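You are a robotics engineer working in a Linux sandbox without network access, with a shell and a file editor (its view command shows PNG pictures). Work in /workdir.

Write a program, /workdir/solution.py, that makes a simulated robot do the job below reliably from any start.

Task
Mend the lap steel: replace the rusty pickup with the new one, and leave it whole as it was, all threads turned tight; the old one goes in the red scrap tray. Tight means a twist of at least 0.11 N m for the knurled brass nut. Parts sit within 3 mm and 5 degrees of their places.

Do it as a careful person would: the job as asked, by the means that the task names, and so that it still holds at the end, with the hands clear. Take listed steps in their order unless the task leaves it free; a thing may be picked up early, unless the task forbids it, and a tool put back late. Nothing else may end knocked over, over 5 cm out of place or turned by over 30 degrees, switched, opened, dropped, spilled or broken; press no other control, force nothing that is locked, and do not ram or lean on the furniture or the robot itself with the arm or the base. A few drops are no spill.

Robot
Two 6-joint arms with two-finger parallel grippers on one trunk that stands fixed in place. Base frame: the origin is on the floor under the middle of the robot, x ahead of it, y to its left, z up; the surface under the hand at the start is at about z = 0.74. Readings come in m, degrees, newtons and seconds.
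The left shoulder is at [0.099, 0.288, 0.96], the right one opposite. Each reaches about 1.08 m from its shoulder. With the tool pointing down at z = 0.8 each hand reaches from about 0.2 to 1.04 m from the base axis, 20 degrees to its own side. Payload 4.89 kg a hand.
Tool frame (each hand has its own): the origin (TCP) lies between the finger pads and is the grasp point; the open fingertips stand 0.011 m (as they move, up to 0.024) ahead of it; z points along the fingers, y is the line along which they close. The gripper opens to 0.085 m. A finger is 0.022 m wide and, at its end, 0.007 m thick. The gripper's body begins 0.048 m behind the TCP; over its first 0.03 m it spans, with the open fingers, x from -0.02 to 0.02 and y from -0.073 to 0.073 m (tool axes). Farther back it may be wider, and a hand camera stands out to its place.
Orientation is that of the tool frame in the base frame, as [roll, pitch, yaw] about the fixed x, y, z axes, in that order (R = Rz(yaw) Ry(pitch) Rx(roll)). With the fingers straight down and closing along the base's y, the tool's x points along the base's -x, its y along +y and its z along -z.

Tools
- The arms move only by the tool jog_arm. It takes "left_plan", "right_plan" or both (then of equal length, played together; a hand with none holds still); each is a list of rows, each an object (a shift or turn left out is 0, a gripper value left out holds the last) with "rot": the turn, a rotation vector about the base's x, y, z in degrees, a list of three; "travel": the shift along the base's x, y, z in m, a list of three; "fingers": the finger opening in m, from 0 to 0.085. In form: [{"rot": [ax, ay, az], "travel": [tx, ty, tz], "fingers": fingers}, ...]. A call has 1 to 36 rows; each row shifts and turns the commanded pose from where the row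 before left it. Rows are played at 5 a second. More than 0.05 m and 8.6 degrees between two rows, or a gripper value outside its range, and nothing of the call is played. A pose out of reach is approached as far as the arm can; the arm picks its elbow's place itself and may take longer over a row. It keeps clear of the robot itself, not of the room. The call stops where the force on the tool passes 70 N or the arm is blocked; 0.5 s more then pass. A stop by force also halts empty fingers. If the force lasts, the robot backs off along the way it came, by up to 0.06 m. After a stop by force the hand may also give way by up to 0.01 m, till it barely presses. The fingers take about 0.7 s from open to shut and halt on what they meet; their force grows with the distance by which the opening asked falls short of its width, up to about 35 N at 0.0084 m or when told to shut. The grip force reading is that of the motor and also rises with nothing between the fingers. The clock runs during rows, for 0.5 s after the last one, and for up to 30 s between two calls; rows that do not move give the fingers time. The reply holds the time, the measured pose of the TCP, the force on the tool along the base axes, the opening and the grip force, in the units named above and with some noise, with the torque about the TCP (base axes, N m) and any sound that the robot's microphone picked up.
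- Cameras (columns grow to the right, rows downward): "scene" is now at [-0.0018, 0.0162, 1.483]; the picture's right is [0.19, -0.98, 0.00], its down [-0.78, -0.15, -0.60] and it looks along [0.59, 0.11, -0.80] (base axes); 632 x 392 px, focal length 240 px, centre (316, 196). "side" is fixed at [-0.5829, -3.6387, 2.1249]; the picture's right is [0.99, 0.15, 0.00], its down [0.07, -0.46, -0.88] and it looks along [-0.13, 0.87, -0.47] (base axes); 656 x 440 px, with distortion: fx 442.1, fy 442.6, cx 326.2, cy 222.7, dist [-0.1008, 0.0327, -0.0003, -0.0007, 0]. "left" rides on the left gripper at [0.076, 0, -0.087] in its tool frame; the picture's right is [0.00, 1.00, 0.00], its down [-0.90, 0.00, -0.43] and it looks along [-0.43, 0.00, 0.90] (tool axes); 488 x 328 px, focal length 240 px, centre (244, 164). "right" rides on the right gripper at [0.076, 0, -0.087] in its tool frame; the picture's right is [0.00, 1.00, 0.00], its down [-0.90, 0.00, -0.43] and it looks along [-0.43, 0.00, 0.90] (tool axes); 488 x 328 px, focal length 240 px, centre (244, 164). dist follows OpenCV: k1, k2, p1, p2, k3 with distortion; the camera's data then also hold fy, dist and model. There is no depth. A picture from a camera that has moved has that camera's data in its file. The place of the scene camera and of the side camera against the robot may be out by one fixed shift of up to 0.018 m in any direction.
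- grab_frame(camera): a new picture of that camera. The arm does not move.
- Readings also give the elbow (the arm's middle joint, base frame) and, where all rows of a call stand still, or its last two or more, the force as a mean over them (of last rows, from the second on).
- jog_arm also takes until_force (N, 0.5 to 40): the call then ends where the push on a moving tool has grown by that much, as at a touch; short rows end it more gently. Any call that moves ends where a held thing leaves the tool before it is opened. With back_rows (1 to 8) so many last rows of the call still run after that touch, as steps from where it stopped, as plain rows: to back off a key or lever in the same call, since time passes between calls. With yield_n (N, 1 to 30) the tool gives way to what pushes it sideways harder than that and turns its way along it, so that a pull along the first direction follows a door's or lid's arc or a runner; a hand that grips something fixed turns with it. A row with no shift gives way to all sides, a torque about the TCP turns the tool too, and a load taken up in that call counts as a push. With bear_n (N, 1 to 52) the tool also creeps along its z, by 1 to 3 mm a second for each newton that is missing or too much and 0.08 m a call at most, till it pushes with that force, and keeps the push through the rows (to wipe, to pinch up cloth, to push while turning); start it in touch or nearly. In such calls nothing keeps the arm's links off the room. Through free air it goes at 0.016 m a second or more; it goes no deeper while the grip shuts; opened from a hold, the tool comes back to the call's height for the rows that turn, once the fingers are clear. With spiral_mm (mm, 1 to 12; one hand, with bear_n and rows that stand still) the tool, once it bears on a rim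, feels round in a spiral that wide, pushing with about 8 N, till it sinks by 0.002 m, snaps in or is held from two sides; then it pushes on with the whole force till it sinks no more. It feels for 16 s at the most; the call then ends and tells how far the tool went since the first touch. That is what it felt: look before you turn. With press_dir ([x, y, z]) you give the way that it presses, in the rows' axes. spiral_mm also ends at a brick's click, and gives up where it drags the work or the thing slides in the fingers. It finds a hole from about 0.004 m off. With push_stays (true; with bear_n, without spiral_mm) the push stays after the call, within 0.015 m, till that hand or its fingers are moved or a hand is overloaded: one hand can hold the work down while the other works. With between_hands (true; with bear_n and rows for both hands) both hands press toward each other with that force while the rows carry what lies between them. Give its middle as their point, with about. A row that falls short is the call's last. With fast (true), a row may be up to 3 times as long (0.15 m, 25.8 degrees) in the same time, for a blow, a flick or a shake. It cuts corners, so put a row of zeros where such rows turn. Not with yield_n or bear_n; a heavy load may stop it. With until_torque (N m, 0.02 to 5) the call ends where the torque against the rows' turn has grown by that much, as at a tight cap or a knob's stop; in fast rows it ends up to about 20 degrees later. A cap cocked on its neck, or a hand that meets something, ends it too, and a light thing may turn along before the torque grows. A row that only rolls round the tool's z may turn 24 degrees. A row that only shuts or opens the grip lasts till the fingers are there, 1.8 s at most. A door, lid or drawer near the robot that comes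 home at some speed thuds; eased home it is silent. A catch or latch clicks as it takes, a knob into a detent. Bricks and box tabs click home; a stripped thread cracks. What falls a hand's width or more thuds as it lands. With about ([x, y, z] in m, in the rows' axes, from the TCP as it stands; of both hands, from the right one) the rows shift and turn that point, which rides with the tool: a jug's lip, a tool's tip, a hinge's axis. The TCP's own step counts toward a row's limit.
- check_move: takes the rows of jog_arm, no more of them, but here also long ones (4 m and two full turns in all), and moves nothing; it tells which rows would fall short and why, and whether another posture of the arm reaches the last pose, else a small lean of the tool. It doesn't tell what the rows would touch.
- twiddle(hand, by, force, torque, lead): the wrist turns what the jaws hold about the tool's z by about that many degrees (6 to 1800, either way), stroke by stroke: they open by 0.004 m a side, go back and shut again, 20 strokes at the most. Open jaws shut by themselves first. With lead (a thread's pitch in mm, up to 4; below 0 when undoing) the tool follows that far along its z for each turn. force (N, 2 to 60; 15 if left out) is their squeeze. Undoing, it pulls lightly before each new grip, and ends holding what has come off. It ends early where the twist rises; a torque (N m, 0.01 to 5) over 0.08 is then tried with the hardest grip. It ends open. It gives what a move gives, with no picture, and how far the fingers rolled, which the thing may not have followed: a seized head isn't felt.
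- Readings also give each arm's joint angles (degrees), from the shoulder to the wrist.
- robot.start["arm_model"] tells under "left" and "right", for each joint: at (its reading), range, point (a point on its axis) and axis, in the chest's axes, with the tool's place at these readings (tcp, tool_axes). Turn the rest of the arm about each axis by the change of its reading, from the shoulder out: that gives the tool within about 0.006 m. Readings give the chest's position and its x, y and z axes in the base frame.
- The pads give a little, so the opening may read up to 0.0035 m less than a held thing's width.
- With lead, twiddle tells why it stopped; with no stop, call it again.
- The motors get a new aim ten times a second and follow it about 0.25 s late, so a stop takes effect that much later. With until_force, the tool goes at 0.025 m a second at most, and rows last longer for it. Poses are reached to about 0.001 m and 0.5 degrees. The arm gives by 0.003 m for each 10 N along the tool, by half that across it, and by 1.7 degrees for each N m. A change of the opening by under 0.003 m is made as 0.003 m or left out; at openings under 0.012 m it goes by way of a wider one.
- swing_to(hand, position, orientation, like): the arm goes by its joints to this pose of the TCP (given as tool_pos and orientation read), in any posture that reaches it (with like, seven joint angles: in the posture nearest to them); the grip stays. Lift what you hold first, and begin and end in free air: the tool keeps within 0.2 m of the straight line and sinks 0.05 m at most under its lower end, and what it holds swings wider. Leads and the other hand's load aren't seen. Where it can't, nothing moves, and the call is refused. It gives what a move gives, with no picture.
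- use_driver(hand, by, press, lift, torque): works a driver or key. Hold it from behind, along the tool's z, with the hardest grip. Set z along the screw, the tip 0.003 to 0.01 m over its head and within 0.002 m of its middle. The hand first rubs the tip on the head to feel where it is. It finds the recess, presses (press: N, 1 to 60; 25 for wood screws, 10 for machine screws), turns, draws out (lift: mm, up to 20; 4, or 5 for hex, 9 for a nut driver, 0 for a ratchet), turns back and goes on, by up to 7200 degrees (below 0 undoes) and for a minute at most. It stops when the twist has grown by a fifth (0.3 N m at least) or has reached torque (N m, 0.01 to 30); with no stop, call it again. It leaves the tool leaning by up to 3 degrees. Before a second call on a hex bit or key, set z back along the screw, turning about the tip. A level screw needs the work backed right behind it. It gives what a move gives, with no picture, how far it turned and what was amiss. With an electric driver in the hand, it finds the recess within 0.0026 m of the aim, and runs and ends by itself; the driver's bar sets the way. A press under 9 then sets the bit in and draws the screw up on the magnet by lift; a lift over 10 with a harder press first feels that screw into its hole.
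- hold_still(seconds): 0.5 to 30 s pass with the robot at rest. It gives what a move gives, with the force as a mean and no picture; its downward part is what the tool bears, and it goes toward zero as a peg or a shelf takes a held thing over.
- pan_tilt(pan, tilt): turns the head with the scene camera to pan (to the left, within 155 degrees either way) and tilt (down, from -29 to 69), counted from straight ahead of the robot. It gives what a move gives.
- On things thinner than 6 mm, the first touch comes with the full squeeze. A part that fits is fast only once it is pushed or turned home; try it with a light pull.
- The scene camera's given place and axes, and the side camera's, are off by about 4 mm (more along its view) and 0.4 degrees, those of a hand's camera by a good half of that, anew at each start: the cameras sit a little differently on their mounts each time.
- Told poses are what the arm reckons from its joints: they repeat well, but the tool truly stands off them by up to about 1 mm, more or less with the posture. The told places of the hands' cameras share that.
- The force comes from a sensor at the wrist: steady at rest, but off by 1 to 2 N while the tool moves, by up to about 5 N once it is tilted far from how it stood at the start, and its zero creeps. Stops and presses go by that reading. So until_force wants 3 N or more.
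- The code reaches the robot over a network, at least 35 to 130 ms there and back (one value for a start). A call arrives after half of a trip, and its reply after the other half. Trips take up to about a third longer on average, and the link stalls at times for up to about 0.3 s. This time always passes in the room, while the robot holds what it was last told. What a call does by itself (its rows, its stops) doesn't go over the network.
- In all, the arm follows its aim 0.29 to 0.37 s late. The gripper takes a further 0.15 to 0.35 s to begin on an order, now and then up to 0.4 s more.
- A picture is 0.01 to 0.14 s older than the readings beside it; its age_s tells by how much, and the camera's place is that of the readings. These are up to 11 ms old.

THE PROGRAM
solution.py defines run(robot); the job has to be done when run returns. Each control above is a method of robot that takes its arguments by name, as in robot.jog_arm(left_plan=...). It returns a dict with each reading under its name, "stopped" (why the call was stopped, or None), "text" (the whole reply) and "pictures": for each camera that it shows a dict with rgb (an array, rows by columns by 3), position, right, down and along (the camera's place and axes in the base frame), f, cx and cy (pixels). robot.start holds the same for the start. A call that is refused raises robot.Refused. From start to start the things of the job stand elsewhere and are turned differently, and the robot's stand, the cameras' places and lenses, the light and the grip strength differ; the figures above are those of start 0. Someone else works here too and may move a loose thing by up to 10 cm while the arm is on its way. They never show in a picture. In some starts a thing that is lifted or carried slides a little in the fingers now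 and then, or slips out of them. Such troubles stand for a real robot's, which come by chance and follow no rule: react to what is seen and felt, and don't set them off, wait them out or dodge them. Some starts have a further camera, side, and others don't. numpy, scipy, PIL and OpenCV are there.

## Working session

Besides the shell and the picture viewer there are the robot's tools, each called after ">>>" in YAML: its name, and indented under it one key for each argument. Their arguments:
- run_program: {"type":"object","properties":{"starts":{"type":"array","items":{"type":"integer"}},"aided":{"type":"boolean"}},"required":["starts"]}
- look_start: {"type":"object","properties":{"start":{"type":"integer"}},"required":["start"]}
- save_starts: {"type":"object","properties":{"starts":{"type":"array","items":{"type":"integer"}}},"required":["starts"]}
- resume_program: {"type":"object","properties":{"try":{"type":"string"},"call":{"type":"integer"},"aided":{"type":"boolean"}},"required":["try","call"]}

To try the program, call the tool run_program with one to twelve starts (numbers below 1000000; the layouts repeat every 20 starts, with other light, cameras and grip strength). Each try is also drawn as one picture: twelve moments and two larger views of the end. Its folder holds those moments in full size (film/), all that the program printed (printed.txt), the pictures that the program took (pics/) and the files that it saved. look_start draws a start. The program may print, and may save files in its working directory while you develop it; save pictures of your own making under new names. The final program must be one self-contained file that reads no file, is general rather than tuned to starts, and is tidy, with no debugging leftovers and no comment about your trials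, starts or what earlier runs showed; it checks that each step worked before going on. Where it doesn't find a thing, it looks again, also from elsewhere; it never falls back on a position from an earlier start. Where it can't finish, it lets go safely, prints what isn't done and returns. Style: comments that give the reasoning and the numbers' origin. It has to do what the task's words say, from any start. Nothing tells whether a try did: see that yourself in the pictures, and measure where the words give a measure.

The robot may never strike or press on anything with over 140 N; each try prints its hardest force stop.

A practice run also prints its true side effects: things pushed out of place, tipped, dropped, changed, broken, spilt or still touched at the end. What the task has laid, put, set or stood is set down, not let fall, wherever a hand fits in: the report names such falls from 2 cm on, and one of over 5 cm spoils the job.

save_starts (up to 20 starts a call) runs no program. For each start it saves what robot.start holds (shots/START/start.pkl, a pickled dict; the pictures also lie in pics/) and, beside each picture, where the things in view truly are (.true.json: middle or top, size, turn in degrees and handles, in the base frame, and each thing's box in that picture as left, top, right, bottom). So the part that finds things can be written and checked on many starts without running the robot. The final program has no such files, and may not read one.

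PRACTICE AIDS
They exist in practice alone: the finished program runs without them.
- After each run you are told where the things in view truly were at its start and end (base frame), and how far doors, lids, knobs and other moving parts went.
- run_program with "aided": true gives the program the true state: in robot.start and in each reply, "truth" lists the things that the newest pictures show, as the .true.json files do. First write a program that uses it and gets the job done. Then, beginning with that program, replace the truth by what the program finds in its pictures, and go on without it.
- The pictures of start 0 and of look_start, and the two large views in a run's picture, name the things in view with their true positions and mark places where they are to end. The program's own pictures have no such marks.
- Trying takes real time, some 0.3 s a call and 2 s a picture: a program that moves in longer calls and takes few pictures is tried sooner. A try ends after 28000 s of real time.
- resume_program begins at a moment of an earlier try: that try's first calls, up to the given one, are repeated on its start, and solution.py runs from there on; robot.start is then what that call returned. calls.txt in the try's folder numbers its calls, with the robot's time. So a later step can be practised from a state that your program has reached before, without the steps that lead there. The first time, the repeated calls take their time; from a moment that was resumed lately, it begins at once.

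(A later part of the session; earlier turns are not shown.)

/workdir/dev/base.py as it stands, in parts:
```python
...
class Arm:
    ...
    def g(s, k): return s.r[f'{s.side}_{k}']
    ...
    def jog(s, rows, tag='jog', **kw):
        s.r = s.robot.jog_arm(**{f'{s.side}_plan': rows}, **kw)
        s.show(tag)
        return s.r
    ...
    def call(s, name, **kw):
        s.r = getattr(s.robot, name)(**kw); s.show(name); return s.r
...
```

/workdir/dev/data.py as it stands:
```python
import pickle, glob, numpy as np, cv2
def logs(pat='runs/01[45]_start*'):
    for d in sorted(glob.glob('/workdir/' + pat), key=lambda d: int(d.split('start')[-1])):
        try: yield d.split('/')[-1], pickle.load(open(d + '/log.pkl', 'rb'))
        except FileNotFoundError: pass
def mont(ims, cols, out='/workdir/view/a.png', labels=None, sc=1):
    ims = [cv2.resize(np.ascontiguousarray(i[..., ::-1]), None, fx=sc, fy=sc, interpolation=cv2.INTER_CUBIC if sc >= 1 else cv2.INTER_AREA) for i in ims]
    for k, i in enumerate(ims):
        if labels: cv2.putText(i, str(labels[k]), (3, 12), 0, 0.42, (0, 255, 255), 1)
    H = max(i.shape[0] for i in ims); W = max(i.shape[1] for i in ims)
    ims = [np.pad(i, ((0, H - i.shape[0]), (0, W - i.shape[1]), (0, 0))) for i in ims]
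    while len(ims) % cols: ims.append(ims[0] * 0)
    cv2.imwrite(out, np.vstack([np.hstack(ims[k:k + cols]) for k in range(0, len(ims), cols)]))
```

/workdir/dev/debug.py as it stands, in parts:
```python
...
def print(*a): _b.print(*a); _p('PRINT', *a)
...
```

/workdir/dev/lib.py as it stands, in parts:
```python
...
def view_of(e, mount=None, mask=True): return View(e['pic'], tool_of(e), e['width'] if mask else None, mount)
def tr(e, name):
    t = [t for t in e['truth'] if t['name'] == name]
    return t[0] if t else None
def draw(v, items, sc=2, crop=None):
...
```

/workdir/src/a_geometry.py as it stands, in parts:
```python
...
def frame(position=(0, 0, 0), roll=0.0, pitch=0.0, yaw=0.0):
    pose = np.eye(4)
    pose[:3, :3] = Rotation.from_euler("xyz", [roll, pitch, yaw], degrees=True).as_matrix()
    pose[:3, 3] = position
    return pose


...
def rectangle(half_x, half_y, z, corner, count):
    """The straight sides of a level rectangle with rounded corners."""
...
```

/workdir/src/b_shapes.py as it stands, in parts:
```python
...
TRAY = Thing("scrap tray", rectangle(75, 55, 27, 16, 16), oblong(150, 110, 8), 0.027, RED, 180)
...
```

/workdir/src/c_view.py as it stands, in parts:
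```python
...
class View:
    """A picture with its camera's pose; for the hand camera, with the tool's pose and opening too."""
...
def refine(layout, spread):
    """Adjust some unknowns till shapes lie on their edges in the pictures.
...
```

>>> run_program:
  starts: [20,21]

```text
start 20: the program ran to its end; ended at 508 s after 241 calls; force stops 0; side effects: none; picture: runs/016_start20/film.png
truly, at the start (base frame, m): new pickup middle [0.399, 0.273, 0.751], turned 42.0 degrees; hand rest middle [0.575, 0.05, 0.796], turned -90.0 degrees; knurled brass nut middle [0.517, 0.05, 0.806], turned -90.0 degrees; rusty pickup middle [0.575, 0.05, 0.777], turned -90.0 degrees; scrap top [0.655, 0.275, 0.744], turned -90.0 degrees; lap steel guitar middle [0.575, -0.161, 0.774], turned -90.0 degrees; leaflet middle [0.805, -0.073, 0.873], turned -82.0 degrees; red scrap tray middle [0.655, 0.275, 0.754], turned -90.0 degrees
truly, at the end (base frame, m): new pickup middle [0.399, 0.273, 0.751], turned 42.0 degrees; hand rest middle [0.395, -0.05, 0.745], turned -90.0 degrees; knurled brass nut middle [0.394, 0.051, 0.745], turned -90.0 degrees; rusty pickup middle [0.658, 0.286, 0.755], turned -91.0 degrees; scrap top [0.655, 0.275, 0.744], turned -90.0 degrees; red scrap tray middle [0.655, 0.275, 0.754], turned -90.0 degrees; leaflet middle [0.805, -0.073, 0.873], turned -82.0 degrees; yellow plug middle [0.461, -0.701, 0.746], turned -90.0 degrees; lap steel guitar middle [0.575, -0.161, 0.774], turned -90.0 degrees; yellow lead middle [0.33, -0.728, 0.743]; yellow plug middle [0.461, -0.755, 0.746], turned -90.0 degrees
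Setback in 'put the rusty pickup in the scrap tray': the pickup isn't in the tray.
Setback in 'put the rusty pickup in the scrap tray': the pickup isn't in the tray.
Setback in 'put the rusty pickup in the scrap tray': the pickup isn't in the tray.
Setback in 'put the rusty pickup in the scrap tray': the pickup isn't in the tray.
Setback in 'put the rusty pickup in the scrap tray': the pickup isn't in the tray.
Stopped: 5 tries came to nothing. Not done: put the rusty pickup in the scrap tray; fit the new pickup; put the hand rest back; run the nut down; tighten the nut; check the whole.
Traceback (most recent call last):
  File "solution.py", line 1053, in run
    try: _run(_Spy(robot))
         ~~~~^^^^^^^^^^^^^
  File "solution.py", line 1011, in run
    job.withdraw()
    ~~~~~~~~~~~~^^
  File "solution.py", line 989, in withdraw
    with suppress(Setback, self.robot.Refused):
         ^^^^^^^^
NameError: name 'suppress' is not defined

start 21: the program ran to its end; ended at 1633 s after 1124 calls; force stops 0; side effects: none; picture: runs/016_start21/film.png
truly, at the start (base frame, m): new pickup middle [0.359, -0.031, 0.751], turned 55.0 degrees; hand rest middle [0.575, 0.05, 0.796], turned -90.0 degrees; knurled brass nut middle [0.517, 0.05, 0.806], turned -90.0 degrees; rusty pickup middle [0.575, 0.05, 0.777], turned -90.0 degrees; scrap top [0.655, 0.275, 0.744], turned -90.0 degrees; lap steel guitar middle [0.575, -0.161, 0.774], turned -90.0 degrees; red scrap tray middle [0.655, 0.275, 0.754], turned -90.0 degrees; leaflet middle [0.819, -0.086, 0.873], turned -105.0 degrees
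truly, at the end (base frame, m): new pickup middle [0.572, 0.05, 0.777], turned 91.0 degrees; hand rest middle [0.572, 0.05, 0.796], turned -90.0 degrees; knurled brass nut middle [0.514, 0.05, 0.806], turned -46.0 degrees; rusty pickup middle [0.654, 0.274, 0.755], turned -91.0 degrees; scrap top [0.655, 0.275, 0.744], turned -90.0 degrees; lap steel guitar middle [0.574, -0.16, 0.774], turned -90.0 degrees; red scrap tray middle [0.655, 0.275, 0.754], turned -90.0 degrees; leaflet middle [0.819, -0.086, 0.873], turned -105.0 degrees; yellow plug middle [0.461, -0.701, 0.746], turned -90.0 degrees; yellow lead middle [0.33, -0.728, 0.743]; yellow plug middle [0.461, -0.755, 0.746], turned -90.0 degrees
Setback in 'take the nut off': the brass nut slipped out of the fingers.
Setback in 'take the hand rest off': the hand rest slipped out of the fingers.
Setback in 'put the rusty pickup in the scrap tray': the rusty pickup slipped out of the fingers.
Setback in 'fit the new pickup': the new pickup is no longer where it was.
Setback in 'fit the new pickup': the new pickup is no longer where it was.
Setback in 'fit the new pickup': the new pickup is no longer where it was.
Setback in 'tighten the nut': the nut took a twist of only -0.10 N m.
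Setback in 'tighten the nut': the nut took a twist of only -0.07 N m.
Setback in 'tighten the nut': the nut took a twist of only -0.04 N m.
Setback in 'tighten the nut': the nut took a twist of only 0.04 N m.
The nut took a twist of 0.18 N m.
The lap steel is mended, and the rusty pickup lies in the scrap tray.
Traceback (most recent call last):
  File "solution.py", line 1053, in run
    try: _run(_Spy(robot))
         ~~~~^^^^^^^^^^^^^
  File "solution.py", line 1011, in run
    job.withdraw()
    ~~~~~~~~~~~~^^
  File "solution.py", line 989, in withdraw
    with suppress(Setback, self.robot.Refused):
         ^^^^^^^^
NameError: name 'suppress' is not defined
```

```bash
cd /workdir; grep -E "FIT|<<|PRINT|>> (attempt|lower)" runs/016_start20/out.txt | cut -c1-170 | sed -n '1,62p'
```

```text
>> attempt find the lap steel, the new pickup and the tray
   FIT lap steel level q=0.98 [572.4, 50.9, 742.6] yaw -0.3 tilt 0.0 
<< measure_guitar True
   FIT scrap tray level q=0.96 [657.6, 286.5, 723.7] yaw 89.9 tilt 0.0 
   FIT new pickup level q=0.85 [398.3, 273.6, 742.2] yaw 131.3 tilt 0.0 
>> attempt take the nut off
   FIT lap steel lying q=0.95 [575.0, 50.5, 739.7] yaw -0.2 tilt 0.0 
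   FIT brass nut lying q=0.85 [516.6, 50.5, 800.6] yaw -0.2 tilt 0.0 
   FIT brass nut lying q=0.89 [516.8, 50.4, 800.7] yaw -0.2 tilt 0.0 
<< free_spot [395.0, 51.1, 739.7] yaw -0.2 tilt 0.0
   FIT brass nut gripped q=0.82 [395.4, 51.0, 830.4] yaw -0.1 tilt 0.3 | hand [-0.7, -0.1, 28.9] yaw -0.0 tilt 0.0
>> lower_to [395.0, 51.1, 739.7] yaw -0.2 tilt 0.0 0.012
   FIT brass nut gripped q=0.86 [396.1, 50.8, 751.7] yaw -0.0 tilt 0.3 | hand [-0.9, -0.1, 29.2] yaw -0.0 tilt 0.0
   FIT brass nut gripped q=0.88 [395.3, 51.4, 738.9] yaw 0.0 tilt 0.4 | hand [-1.0, -0.1, 29.5] yaw -0.0 tilt 0.0
<< height_over -0.00074390021956376
<< lower_to -0.00074390021956376
>> attempt take the hand rest off
   FIT lap steel lying q=0.95 [574.5, 50.7, 739.6] yaw -0.1 tilt 0.0 
   FIT hand rest lying q=0.94 [574.5, 50.4, 790.7] yaw -0.1 tilt 0.0 
   FIT hand rest lying q=0.91 [574.6, 50.8, 790.6] yaw -0.1 tilt 0.0 
<< free_spot [394.3, -49.1, 739.6] yaw -0.1 tilt 0.0
   FIT hand rest gripped q=0.84 [393.6, -49.5, 832.1] yaw -0.2 tilt 0.2 | hand [0.5, 0.1, 27.2] yaw 0.0 tilt 0.0
>> lower_to [394.3, -49.1, 739.6] yaw -0.1 tilt 0.0 0.012
   FIT hand rest gripped q=0.88 [394.7, -49.2, 751.3] yaw -0.2 tilt 0.2 | hand [0.6, 0.1, 27.2] yaw 0.0 tilt 0.0
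   FIT hand rest gripped q=0.93 [394.7, -49.2, 739.3] yaw -0.2 tilt 0.0 | hand [0.6, 0.1, 27.2] yaw -0.0 tilt 0.0
<< height_over -0.00022425486297984138
<< lower_to -0.00022425486297984138
>> attempt put the rusty pickup in the scrap tray
   FIT lap steel lying q=0.95 [574.8, 50.7, 739.5] yaw -0.1 tilt 0.0 
   FIT rusty pickup lying q=1.00 [574.5, 50.3, 765.5] yaw -0.1 tilt 0.0 
   FIT rusty pickup lying q=1.00 [574.6, 50.6, 765.3] yaw -0.1 tilt 0.0 
   FIT scrap tray lying q=0.69 [658.3, 286.1, 723.7] yaw 89.9 tilt 0.0 
   FIT rusty pickup gripped q=0.98 [659.2, 286.1, 823.6] yaw 0.1 tilt 0.1 | hand [-0.2, -0.1, 36.5] yaw -0.3 tilt 0.0
>> lower_to [658.3, 286.1, 743.6] yaw -0.1 tilt 0.0 0.032
   FIT rusty pickup gripped q=0.97 [658.4, 285.9, 775.4] yaw 0.2 tilt 0.0 | hand [-0.1, -0.0, 36.4] yaw -0.4 tilt 0.0
   FIT rusty pickup gripped q=0.98 [658.4, 286.0, 744.2] yaw -0.4 tilt 0.1 | hand [0.1, -0.0, 36.0] yaw -0.3 tilt 0.0
<< height_over 0.0006304694311943289
<< lower_to 0.0006304694311943289
   FIT scrap tray lying q=0.96 [658.4, 286.3, 723.9] yaw 89.8 tilt 0.0 
   FIT rusty pickup lying q=1.00 [658.2, 285.9, 744.1] yaw -0.5 tilt 0.1 
<< is_scrapped False
PRINT Setback in 'put the rusty pickup in the scrap tray': the pickup isn't in the tray.
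   FIT rusty pickup lying q=1.00 [658.2, 285.9, 744.2] yaw -0.6 tilt 0.1 
   FIT rusty pickup lying q=1.00 [658.0, 285.8, 743.8] yaw -0.6 tilt 0.1 
   FIT scrap tray lying q=0.69 [658.2, 286.0, 723.9] yaw 89.7 tilt 0.0 
   FIT rusty pickup gripped q=0.97 [659.0, 286.0, 823.1] yaw 0.0 tilt 0.3 | hand [-0.9, -0.0, 36.4] yaw -0.3 tilt 0.0
>> lower_to [658.2, 286.0, 743.6] yaw -0.3 tilt 0.0 0.032
   FIT rusty pickup gripped q=0.97 [657.9, 286.2, 775.6] yaw 0.1 tilt 0.2 | hand [-0.9, 0.0, 36.5] yaw -0.4 tilt 0.0
   FIT rusty pickup gripped q=0.99 [657.9, 286.3, 743.7] yaw -0.4 tilt 0.2 | hand [-0.8, 0.0, 36.2] yaw -0.4 tilt 0.0
<< height_over 0.0002594482313645235
<< lower_to 0.0002594482313645235
   FIT scrap tray lying q=0.94 [658.6, 286.1, 724.0] yaw 89.9 tilt 0.0 
   FIT rusty pickup lying q=1.00 [657.6, 286.6, 743.8] yaw -0.6 tilt 0.2 
<< is_scrapped False
PRINT Setback in 'put the rusty pickup in the scrap tray': the pickup isn't in the tray.
   FIT rusty pickup lying q=0.99 [657.7, 286.1, 743.8] yaw -0.6 tilt 0.2 
   FIT rusty pickup lying q=0.99 [657.7, 286.4, 743.7] yaw -0.7 tilt 0.2 
   FIT scrap tray lying q=0.73 [658.3, 285.9, 724.0] yaw 89.7 tilt 0.0 
   FIT rusty pickup gripped q=0.99 [659.3, 285.3, 823.1] yaw -0.5 tilt 0.4 | hand [-0.4, -0.0, 36.8] yaw -0.0 tilt 0.0
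>> lower_to [658.3, 285.9, 743.6] yaw -0.3 tilt 0.0 0.032
   FIT rusty pickup gripped q=0.98 [657.3, 286.2, 775.4] yaw -0.4 tilt 0.1 | hand [-0.4, -0.0, 36.7] yaw -0.1 tilt 0.0
   FIT rusty pickup gripped q=0.99 [658.0, 285.0, 743.8] yaw -0.5 tilt 0.1 | hand [-0.1, -0.0, 36.2] yaw -0.0 tilt 0.0
```

```bash
cd /workdir; sed -n '/attempt fit the new/,/attempt tighten/p' runs/016_start21/out.txt | grep -E "FIT|<<|PRINT|>> (attempt|lower)|twiddle|bear|until_force': [45]" | cut -c1-230
```

```text
>> attempt fit the new pickup
   FIT new pickup lying q=0.89 [357.5, -29.8, 746.0] yaw 145.1 tilt 0.0 
   FIT new pickup lying q=0.47 None 
PRINT Setback in 'fit the new pickup': the new pickup is no longer where it was.
   FIT new pickup lying q=0.89 [358.0, -30.1, 745.7] yaw 145.2 tilt 0.0 
   FIT new pickup lying q=0.48 None 
PRINT Setback in 'fit the new pickup': the new pickup is no longer where it was.
   FIT new pickup lying q=0.87 [357.7, -30.1, 745.4] yaw 145.2 tilt 0.0 
   FIT new pickup lying q=0.60 None 
PRINT Setback in 'fit the new pickup': the new pickup is no longer where it was.
   FIT new pickup lying q=0.90 [358.0, -30.3, 745.0] yaw 145.0 tilt 0.0 
   FIT new pickup lying q=0.76 [357.6, -30.0, 744.3] yaw 145.2 tilt 0.0 
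   FIT lap steel lying q=0.95 [574.5, 50.1, 740.0] yaw 0.0 tilt 0.0 
   FIT new pickup gripped q=0.90 [577.3, 50.5, 820.2] yaw -0.2 tilt 0.1 | hand [-1.8, -0.0, 40.0] yaw 0.0 tilt 0.0
>> lower_to [574.5, 50.1, 766.0] yaw 0.0 tilt 0.0 0.017
   FIT new pickup gripped q=0.96 [573.5, 50.1, 783.8] yaw -0.3 tilt 0.1 | hand [-1.7, -0.0, 39.7] yaw 0.1 tilt 0.0
#204 jog_arm {'until_force': 4} t=467.1 p=[0.5729, 0.0503, 0.8058] o=[-179.9, 0.0, -179.7] F=[-0.3, -0.8, 0.3] T=[0.13, -0.06, 0.01] w=0.0341 g=41.2  stopped in row 21 (left hand): the force on the tool changed by as much as was a
   FIT new pickup gripped q=0.96 [574.7, 50.2, 766.1] yaw 0.1 tilt 0.1 | hand [-1.8, -0.0, 39.7] yaw 0.2 tilt 0.0
<< height_over 7.784239183659936e-05
<< lower_to 7.784239183659936e-05
   FIT lap steel lying q=0.97 [574.6, 50.1, 740.3] yaw -0.0 tilt 0.0 
   FIT new pickup level q=0.94 [574.4, 50.2, 766.5] yaw 0.2 tilt 0.0 
<< is_seated True
>> attempt put the hand rest back
   FIT hand rest lying q=0.99 [393.2, 250.2, 740.2] yaw 0.3 tilt 0.4 
   FIT hand rest lying q=0.99 [393.4, 250.4, 740.3] yaw 0.3 tilt 0.4 
   FIT lap steel lying q=0.96 [574.4, 49.9, 740.1] yaw 0.0 tilt 0.0 
   FIT hand rest gripped q=0.85 [574.6, 50.4, 832.0] yaw -0.3 tilt 0.4 | hand [-0.4, 0.1, 28.1] yaw 0.1 tilt 0.0
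>> lower_to [574.4, 49.9, 791.1] yaw 0.0 tilt 0.0 0.017
   FIT hand rest gripped q=0.88 [574.8, 50.4, 808.8] yaw 0.2 tilt 0.3 | hand [-0.4, 0.0, 28.1] yaw 0.1 tilt 0.0
#230 jog_arm {'until_force': 4} t=501.0 p=[0.5738, 0.0496, 0.8264] o=[-179.9, -0.1, -179.8] F=[-0.4, 0.0, -1.3] T=[0.12, -0.09, -0.02] w=0.022 g=42.5  stopped in row 13 (left hand): the force on the tool changed by as much as was 
   FIT hand rest gripped q=0.87 [574.1, 49.6, 798.3] yaw 0.1 tilt 0.1 | hand [-0.4, 0.1, 28.1] yaw 0.1 tilt 0.0
<< height_over 0.007300585549466327
<< lower_to 0.007300585549466327
#232 jog_arm {'bear_n': 5, 'spiral_mm': 3} t=519.3 p=[0.5732, 0.05, 0.8183] o=[-179.9, -0.7, 180.0] F=[4.1, 2.8, 4.0] T=[0.13, 0.08, -0.06] w=0.022 g=42.0   
   FIT hand rest gripped q=0.86 [572.9, 50.0, 791.7] yaw 0.0 tilt 0.7 | hand [-0.0, 0.1, 26.6] yaw -0.0 tilt 0.0
<< height_over 0.0014513743005267427
   FIT lap steel lying q=0.93 [573.4, 49.9, 740.1] yaw 0.2 tilt 0.0 
   FIT hand rest level q=0.97 [572.8, 49.8, 790.9] yaw -0.0 tilt 0.0 
<< is_seated True
>> attempt run the nut down
   FIT brass nut lying q=0.94 [394.6, 150.6, 740.3] yaw 0.0 tilt 0.1 
   FIT brass nut lying q=0.97 [394.7, 150.6, 740.3] yaw 0.0 tilt 0.1 
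   FIT lap steel lying q=0.96 [573.3, 50.1, 739.9] yaw 0.2 tilt 0.0 
   FIT brass nut gripped q=0.82 [574.8, 49.8, 833.8] yaw -0.0 tilt 0.2 | hand [-0.7, 0.1, 25.7] yaw -0.0 tilt 0.0
>> lower_to [515.3, 49.8, 806.9] yaw 0.2 tilt 0.0 0.009
   FIT brass nut gripped q=0.83 [516.0, 49.7, 815.7] yaw 0.1 tilt 0.3 | hand [-0.9, 0.1, 26.0] yaw -0.0 tilt 0.0
#259 jog_arm {'until_force': 4} t=553.6 p=[0.5136, 0.0501, 0.8331] o=[-179.8, 0.1, -179.9] F=[0.2, -0.6, 0.2] T=[0.11, 0.01, 0.0] w=0.0187 g=41.5  stopped in row 12 (left hand): the force on the tool changed by as much as was aske
   FIT brass nut gripped q=0.89 [513.9, 50.0, 807.8] yaw 0.1 tilt 0.2 | hand [-0.3, 0.0, 25.3] yaw -0.0 tilt 0.0
<< height_over 0.0008982089255735918
<< lower_to 0.0008982089255735918
#261 jog_arm {'bear_n': 3} t=556.3 p=[0.5155, 0.0498, 0.8324] o=[-179.9, -0.3, -0.2] F=[5.2, -1.2, 0.3] T=[0.11, -0.01, 0.01] w=0.0187 g=41.8   
#262 jog_arm {'until_force': 5} t=558.1 p=[0.5154, 0.0498, 0.8324] o=[-179.9, -0.4, -0.4] F=[2.9, -0.7, -0.6] T=[0.08, -0.08, 0.01] w=0.0187 g=42.3  stopped in row 6 (left hand): the force on the tool changed by as much as was ask
#267 twiddle {'by': 1800, 'force': 15, 'torque': 0.08, 'lead': 1.0} t=634.8 p=[0.5144, 0.05, 0.8309] o=[-179.9, 0.1, 0.3] F=[0.2, -0.1, -0.2] T=[0.03, 0.03, 0.0] w=0.0293 g=0.1 1080.0  
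#268 twiddle {'by': 1800, 'force': 15, 'torque': 0.08, 'lead': 1.0} t=697.5 p=[0.5152, 0.0502, 0.8291] o=[179.8, 0.5, 0.6] F=[-0.2, 0.1, -0.3] T=[-0.01, -0.02, 0.0] w=0.0293 g=0.1 900.0  
#269 twiddle {'by': 1800, 'force': 15, 'torque': 0.08, 'lead': 1.0} t=718.3 p=[0.5154, 0.0502, 0.8292] o=[-179.9, -0.3, 176.7] F=[0.5, -0.2, -0.3] T=[0.04, 0.08, -0.02] w=0.0293 g=0.1 0.0 the twist at the wrist rose to the torque 
   FIT lap steel lying q=0.97 [572.5, 50.4, 740.0] yaw 0.3 tilt 0.0 
   FIT brass nut level q=0.94 [514.3, 50.2, 801.5] yaw 0.3 tilt 0.0 
<< is_seated True
>> attempt tighten the nut
```

```bash
cd /workdir; sed -n '/attempt tighten/,$p' runs/016_start21/out.txt > /tmp/t.txt; sed -n '8,22p' /tmp/t.txt | cut -c1-200; python - <<'E'
import re,numpy as np
rows=[]
for l in open('/tmp/t.txt'):
    m=re.search(r'(jog_arm|hold_still).* p=(\[.*?\]) o=(\[.*?\]) F=(\[.*?\]) T=(\[.*?\]) w=(\S+) g=(\S+)',l)
    if m:
        if m[1]=='jog_arm': rows.append([])
        rows[-1].append(eval(m[3])[2:]+eval(m[4])+eval(m[5])[2:]+[float(m[6]),float(m[7])])
    elif 'PRINT' in l: rows.append([])
out=''
for r in rows:
    if not r: out+='\n\n'
    elif len(r)>2: a=np.mean(r,0); out+=f'{(r[0][0])%360-180:.0f}:{r[0][4]:.2f}/{a[4]:.2f} '
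print(out)
E
grep -E "left the tool" -B3 -A12 runs/016_start21/out.txt | grep -E "left the|FIT" | cut -c1-200
```

```text
#280 jog_arm  t=729.9 p=[0.5143, 0.0501, 0.8431] o=[180.0, 0.1, -150.1] F=[0.3, -0.1, -0.3] T=[0.05, 0.06, 0.0] w=0.0341 g=0.0   
#281 jog_arm  t=730.8 p=[0.5143, 0.0501, 0.8432] o=[-180.0, 0.1, -149.6] F=[0.2, -0.1, -0.2] T=[0.04, 0.04, 0.0] w=0.0341 g=0.0   
#282 jog_arm {'until_force': 6} t=732.4 p=[0.5144, 0.0501, 0.8286] o=[-180.0, 0.1, -149.6] F=[0.2, 0.0, -0.3] T=[0.01, 0.02, 0.0] w=0.0341 g=0.1   
#283 hold_still {'seconds': 0.5} t=733.5 p=[0.5143, 0.0501, 0.8285] o=[-180.0, 0.1, -149.6] F=[0.1, 0.0, -0.1] T=[0.01, 0.01, 0.0] w=0.0341 g=0.1   
#284 hold_still {'seconds': 0.5} t=734.6 p=[0.5143, 0.0501, 0.8285] o=[-180.0, 0.1, -149.6] F=[0.3, 0.1, -0.1] T=[0.01, 0.05, 0.0] w=0.0341 g=0.1   
#285 hold_still {'seconds': 0.5} t=735.6 p=[0.5143, 0.0501, 0.8285] o=[-180.0, 0.1, -149.6] F=[0.3, 0.2, 0.0] T=[-0.02, 0.06, 0.01] w=0.0341 g=0.0   
#286 hold_still {'seconds': 0.5} t=736.7 p=[0.5143, 0.0501, 0.8285] o=[-180.0, 0.1, -149.6] F=[0.4, 0.1, -0.3] T=[-0.01, 0.05, 0.01] w=0.0341 g=0.1   
#287 jog_arm  t=738.2 p=[0.5144, 0.0501, 0.8286] o=[-180.0, 0.1, -149.6] F=[0.6, -0.4, -0.2] T=[0.03, 0.05, 0.02] w=0.0191 g=41.8   
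#288 jog_arm  t=739.2 p=[0.5143, 0.0501, 0.8286] o=[-180.0, 0.1, -152.3] F=[-0.3, -0.1, 0.2] T=[-0.01, 0.02, 0.1] w=0.0191 g=41.3   
#289 hold_still {'seconds': 0.5} t=740.3 p=[0.5143, 0.0501, 0.8286] o=[-180.0, 0.1, -152.4] F=[0.2, -0.1, 0.2] T=[0.04, 0.02, 0.03] w=0.0191 g=41.3   
#290 hold_still {'seconds': 0.5} t=741.4 p=[0.5143, 0.0501, 0.8286] o=[-180.0, 0.1, -152.4] F=[0.0, -0.3, 0.0] T=[0.07, 0.0, 0.04] w=0.0191 g=41.7   
#291 hold_still {'seconds': 0.5} t=742.5 p=[0.5143, 0.0501, 0.8286] o=[-180.0, 0.1, -152.4] F=[0.3, -0.2, 0.1] T=[0.05, 0.04, 0.03] w=0.0191 g=42.3   
#292 jog_arm  t=743.4 p=[0.5143, 0.0501, 0.8286] o=[-180.0, 0.1, -155.2] F=[0.1, 0.1, -0.3] T=[0.0, 0.02, 0.14] w=0.0191 g=42.1   
#293 hold_still {'seconds': 0.5} t=744.5 p=[0.5143, 0.0501, 0.8286] o=[-180.0, 0.1, -155.4] F=[0.0, 0.4, -0.1] T=[-0.04, 0.02, 0.07] w=0.0191 g=41.4   
#294 hold_still {'seconds': 0.5} t=745.5 p=[0.5143, 0.0501, 0.8286] o=[-180.0, 0.1, -155.4] F=[0.1, 0.4, -0.3] T=[-0.03, 0.02, 0.05] w=0.0191 g=41.8   
30:0.00/0.00 28:0.10/0.05 25:0.14/0.08 22:0.20/0.11 19:0.17/0.10 16:0.28/0.15 13:0.28/0.15 10:0.34/0.19 7:0.40/0.16 4:0.43/0.25 1:0.38/0.21 -2:0.36/0.23 -5:0.30/0.19 -8:0.29/0.13 -11:0.21/0.12 -14:0.18/0.04 -17:-0.01/0.00 -20:0.10/0.01 -23:0.06/-0.08 -26:0.11/-0.00 -29:0.24/0.15 -32:0.31/0.21 -35:0.40/0.19 -38:0.37/0.21 -41:0.34/0.21 -44:0.31/0.15 -47:0.26/0.14 -50:0.05/0.03 -53:0.17/0.05 -56:0.11/0.01 -59:0.06/-0.07 

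31:0.00/0.01 28:0.33/0.17 25:0.26/0.14 22:0.23/0.10 19:0.19/0.07 16:0.14/0.06 13:0.09/0.01 10:0.05/-0.00 7:0.11/0.01 4:0.25/0.11 1:0.36/0.21 -2:0.40/0.22 -4:0.39/0.23 -7:0.33/0.17 -10:0.28/0.18 -14:0.26/0.15 -17:0.15/0.06 -20:0.17/0.03 -23:0.13/0.00 -26:0.08/-0.01 -29:0.03/-0.05 -32:0.14/0.01 -35:0.26/0.15 -37:0.39/0.23 -40:0.39/0.25 -44:0.36/0.20 -47:0.20/0.16 -50:0.29/0.18 -53:0.23/0.12 -56:0.18/0.06 -59:0.15/-0.04 

30:0.01/0.01 28:0.37/0.21 25:0.33/0.17 22:0.27/0.17 19:0.28/0.14 16:0.21/0.09 13:0.16/0.08 10:0.13/0.04 7:0.08/0.01 4:0.04/-0.04 1:0.19/0.06 -2:0.33/0.21 -4:0.38/0.23 -7:0.36/0.19 -10:0.33/0.21 -14:0.32/0.18 -17:0.28/0.12 -20:0.02/0.01 -23:0.18/0.05 -26:0.14/0.00 -29:0.11/0.02 -32:0.03/-0.09 -35:0.10/0.02 -38:0.24/0.13 -41:0.33/0.20 -43:0.41/0.18 -47:0.30/0.17 -50:0.35/0.17 -53:0.26/0.14 -56:0.28/0.12 -59:0.22/0.00 

30:0.01/0.00 28:0.40/0.20 25:0.41/0.23 22:0.35/0.16 19:0.31/0.18 16:0.27/0.17 13:0.22/0.10 10:0.18/0.05 7:0.14/0.05 4:0.09/-0.01 0:0.06/-0.04 -2:0.13/0.04 -5:0.27/0.18 -8:0.36/0.19 -11:0.38/0.17 -14:0.35/0.20 -17:0.33/0.15 -20:0.31/0.16 -23:0.11/0.03 -26:0.18/0.03 -30:0.15/0.03 -32:0.10/0.02 -36:0.04/-0.02 -38:0.06/-0.01 -41:0.22/0.13 -44:0.34/0.16 -47:0.41/0.20 -50:0.17/0.15 -53:0.34/0.21 -56:0.31/0.14 -59:0.24/0.06 

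30:0.00/0.00 28:0.28/0.19 25:0.41/0.20 22:0.40/0.19 19:0.37/0.17 16:0.29/0.18 13:0.28/0.14 10:0.23/0.12 7:0.15/0.07 4:0.15/0.00 0:0.11/0.00 -2:0.01/-0.02 -6:0.10/0.01 -8:0.23/0.12 -11:0.34/0.19 -14:0.41/0.20 -17:0.36/0.21 -20:0.35/0.18 -23:0.29/0.14 -27:0.18/0.07 -29:0.20/0.05 -32:0.16/0.06 -35:0.11/0.00 -39:0.06/-0.06 -41:0.06/0.00 -44:0.18/0.11 -47:0.32/0.20 -50:0.44/0.22 






#43 jog_arm  t=248.7 p=[0.4369, 0.1165, 0.8601] o=[179.7, -0.2, -136.3] F=[-0.3, -0.1, -0.3] T=[0.02, -0.03, 0.01] w=0.0 g=33.7  stopped in row 12 (left hand): the held thing left the tool; the comman
   FIT brass nut lying q=0.35 None 
   FIT brass nut level q=1.00 [468.0, 104.5, 739.6] yaw 0.0 tilt 0.0 
#87 jog_arm  t=304.8 p=[0.3941, -0.1498, 0.8602] o=[179.9, -0.2, 179.9] F=[-0.4, -0.2, -0.4] T=[0.04, -0.06, 0.0] w=0.0 g=29.6  stopped in row 7 (left hand): the held thing left the tool; the commande
   FIT hand rest lying q=0.48 None 
   FIT hand rest level q=1.00 [389.7, -151.9, 739.4] yaw -0.6 tilt 0.0 
#130 jog_arm  t=364.2 p=[0.5743, 0.0501, 0.9604] o=[179.8, 0.2, -180.0] F=[-0.5, -0.5, -0.9] T=[0.09, -0.08, -0.01] w=0.0211 g=1.7  stopped in row 4 (left hand): the held thing left the tool; the comm
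   FIT rusty pickup lying q=1.00 [574.2, 49.9, 765.9] yaw -0.7 tilt 0.0 
   FIT rusty pickup lying q=1.00 [574.8, 50.1, 765.9] yaw -0.7 tilt 0.0 
```

```bash
cd /workdir; grep jog_arm /tmp/t.txt | sed -n '9,30p' | sed 's/.*w=//' | tr '\n' ' '; cat dev/base.py > solution.py; cat >> solution.py <<'E'
def run(robot):
    L = Arm(robot, 'left'); L.show = lambda t='': None
    def nut():
        r = robot.grab_frame(camera='left'); t = [t for t in r['truth'] if 'nut' in t['name']][0]; return t['yaw'], t['tilt']
    print(nut())
    for k in range(16):
        L.jog([{'rot': [0, 0, -3]}]); T = [L.g('wrist_torque')[2]]; tx = [l for l in L.r['text'].split('\n') if not l.startswith(('left', 'right', 'chest', 'head', 'time'))]
        for i in range(2): L.call('hold_still', seconds=0.5); T.append(L.g('wrist_torque')[2])
        print(round(L.g('orientation')[2] % 360 - 180, 1), T, L.g('width'), nut(), tx)
E
grep -E "^28[5-9] " runs/016_start21/calls.txt
```

```text
0.0191 g=41.3    0.0191 g=42.1    0.0191 g=41.5    0.0191 g=41.8    0.0191 g=42.8    0.0191 g=41.7    0.0191 g=41.9    0.0191 g=41.0    0.0196 g=42.6    0.0196 g=41.8    0.0196 g=41.5    0.02 g=41.5    0.02 g=41.0    0.02 g=42.0    0.02 g=41.7    0.02 g=41.7    0.0196 g=41.4    0.0196 g=41.8    0.0191 g=41.6    0.0187 g=41.7    0.0191 g=42.0    0.0196 g=41.5    285 735.6 s hold_still
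286 736.7 s hold_still
287 738.2 s jog_arm
288 739.2 s jog_arm
289 740.3 s hold_still
```

>>> resume_program:
  try: "016_start21"
  call: 287
  aided: true

```text
start 21: the program ran to its end; ended at 789 s after 65 calls; force stops 0; side effects: ls nut is still touched; picture: runs/017_start21/film.png
truly, at the start (base frame, m): new pickup middle [0.359, -0.031, 0.751], turned 55.0 degrees; hand rest middle [0.575, 0.05, 0.796], turned -90.0 degrees; knurled brass nut middle [0.517, 0.05, 0.806], turned -90.0 degrees; rusty pickup middle [0.575, 0.05, 0.777], turned -90.0 degrees; scrap top [0.655, 0.275, 0.744], turned -90.0 degrees; lap steel guitar middle [0.575, -0.161, 0.774], turned -90.0 degrees; red scrap tray middle [0.655, 0.275, 0.754], turned -90.0 degrees; leaflet middle [0.819, -0.086, 0.873], turned -105.0 degrees
truly, at the end (base frame, m): new pickup middle [0.573, 0.05, 0.777], turned 91.0 degrees; hand rest middle [0.572, 0.05, 0.796], turned -90.0 degrees; knurled brass nut middle [0.515, 0.05, 0.806], turned -29.0 degrees; rusty pickup middle [0.654, 0.274, 0.755], turned -91.0 degrees; scrap top [0.655, 0.275, 0.744], turned -90.0 degrees; lap steel guitar middle [0.574, -0.16, 0.774], turned -90.0 degrees; red scrap tray middle [0.655, 0.275, 0.754], turned -90.0 degrees; leaflet middle [0.819, -0.086, 0.873], turned -105.0 degrees; yellow plug middle [0.461, -0.701, 0.746], turned -90.0 degrees; yellow lead middle [0.33, -0.728, 0.743]; yellow plug middle [0.461, -0.755, 0.746], turned -90.0 degrees
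(-4.0, 0)
27.6 [0.11, 0.03, 0.04] 0.0191 (-7.0, 0) []
24.6 [0.13, 0.05, 0.04] 0.0191 (-10.0, 0) []
21.6 [0.16, 0.07, 0.06] 0.0191 (-13.0, 0) []
18.7 [0.2, 0.11, 0.1] 0.0191 (-15.0, 0) []
15.8 [0.26, 0.14, 0.06] 0.0191 (-18.0, 0) []
12.8 [0.33, 0.11, 0.12] 0.0191 (-21.0, 0) []
9.9 [0.36, 0.18, 0.19] 0.0191 (-23.0, 0) []
6.9 [0.36, 0.23, 0.14] 0.0191 (-25.0, 0) []
3.8 [0.4, 0.28, 0.15] 0.0196 (-27.0, 0) []
0.9 [0.4, 0.17, 0.14] 0.0196 (-28.0, 0) []
-2.4 [0.37, 0.12, 0.09] 0.0196 (-28.0, 0) []
-5.2 [0.32, 0.1, 0.07] 0.02 (-28.0, 0) []
-8.1 [0.26, 0.03, 0.05] 0.02 (-29.0, 0) []
-11.3 [0.24, 0.14, 0.04] 0.02 (-29.0, 0) []
-14.4 [0.18, 0.1, -0.02] 0.02 (-29.0, 0) []
-17.5 [0.14, -0.04, -0.1] 0.0196 (-29.0, 0) []
```

```bash
cd /workdir/dev; cat > ba4.py <<'E'
from lib import *
_, CAL = pickle.load(open('ba2.pkl', 'rb'))
ims = []; P = []
for n, L in logs():
    mount, g, d = CAL[n]
    es = [L[1]] + [e for e in L if e['tag'] in ('after rusty pickup', 'carried rusty pickup', 'left rusty pickup')]
    t = tr(es[-1], 'red scrap tray'); T = frame(np.r_[t['centre'][:2], .74] + d, yaw=t['yaw'])
    V = [view_of(e, mount) for e in es]
    mk = lambda x: rectangle(75 + x[0], 55 + x[1], 27 + x[2], 16, 16)
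    x, q = refine(lambda x: [(v, inv(v.camera) @ T, mk(x)) for v in V], (2, 2, 2)); P.append(np.r_[x, q[:4]])
    if len(ims) < 4: ims += [draw(v, [(inv(v.camera) @ T, mk(x))], 1.5, (230, 150)) for v in V[:2]]
print(np.mean(P, 0), np.std(P, 0), np.min(P, 0))
for e in pickle.load(open('../runs/016_start20/log.pkl', 'rb')):
    if e['cam'] == 'left' and e['tool'][1, 3] > .25 and e['tool'][2, 3] > .95 and e['tool'][0, 3] > .6 and len(ims) < 6:
        v = View(e['pic'], e['tool'], e['opening'], e['mount']); ims.append(draw(v, [(inv(v.camera) @ frame((.655, .275, .74), yaw=90), TRAY.edges)], 3, (230, 190)))
mont(ims, 4)
E
python ba4.py
```

```text
[-0.06  0.03 -0.69  0.81  0.69  0.76  0.89] [0.24 0.73 0.65 0.13 0.06 0.05 0.07] [-0.28 -2.84 -3.02  0.36  0.6   0.62  0.75]
```

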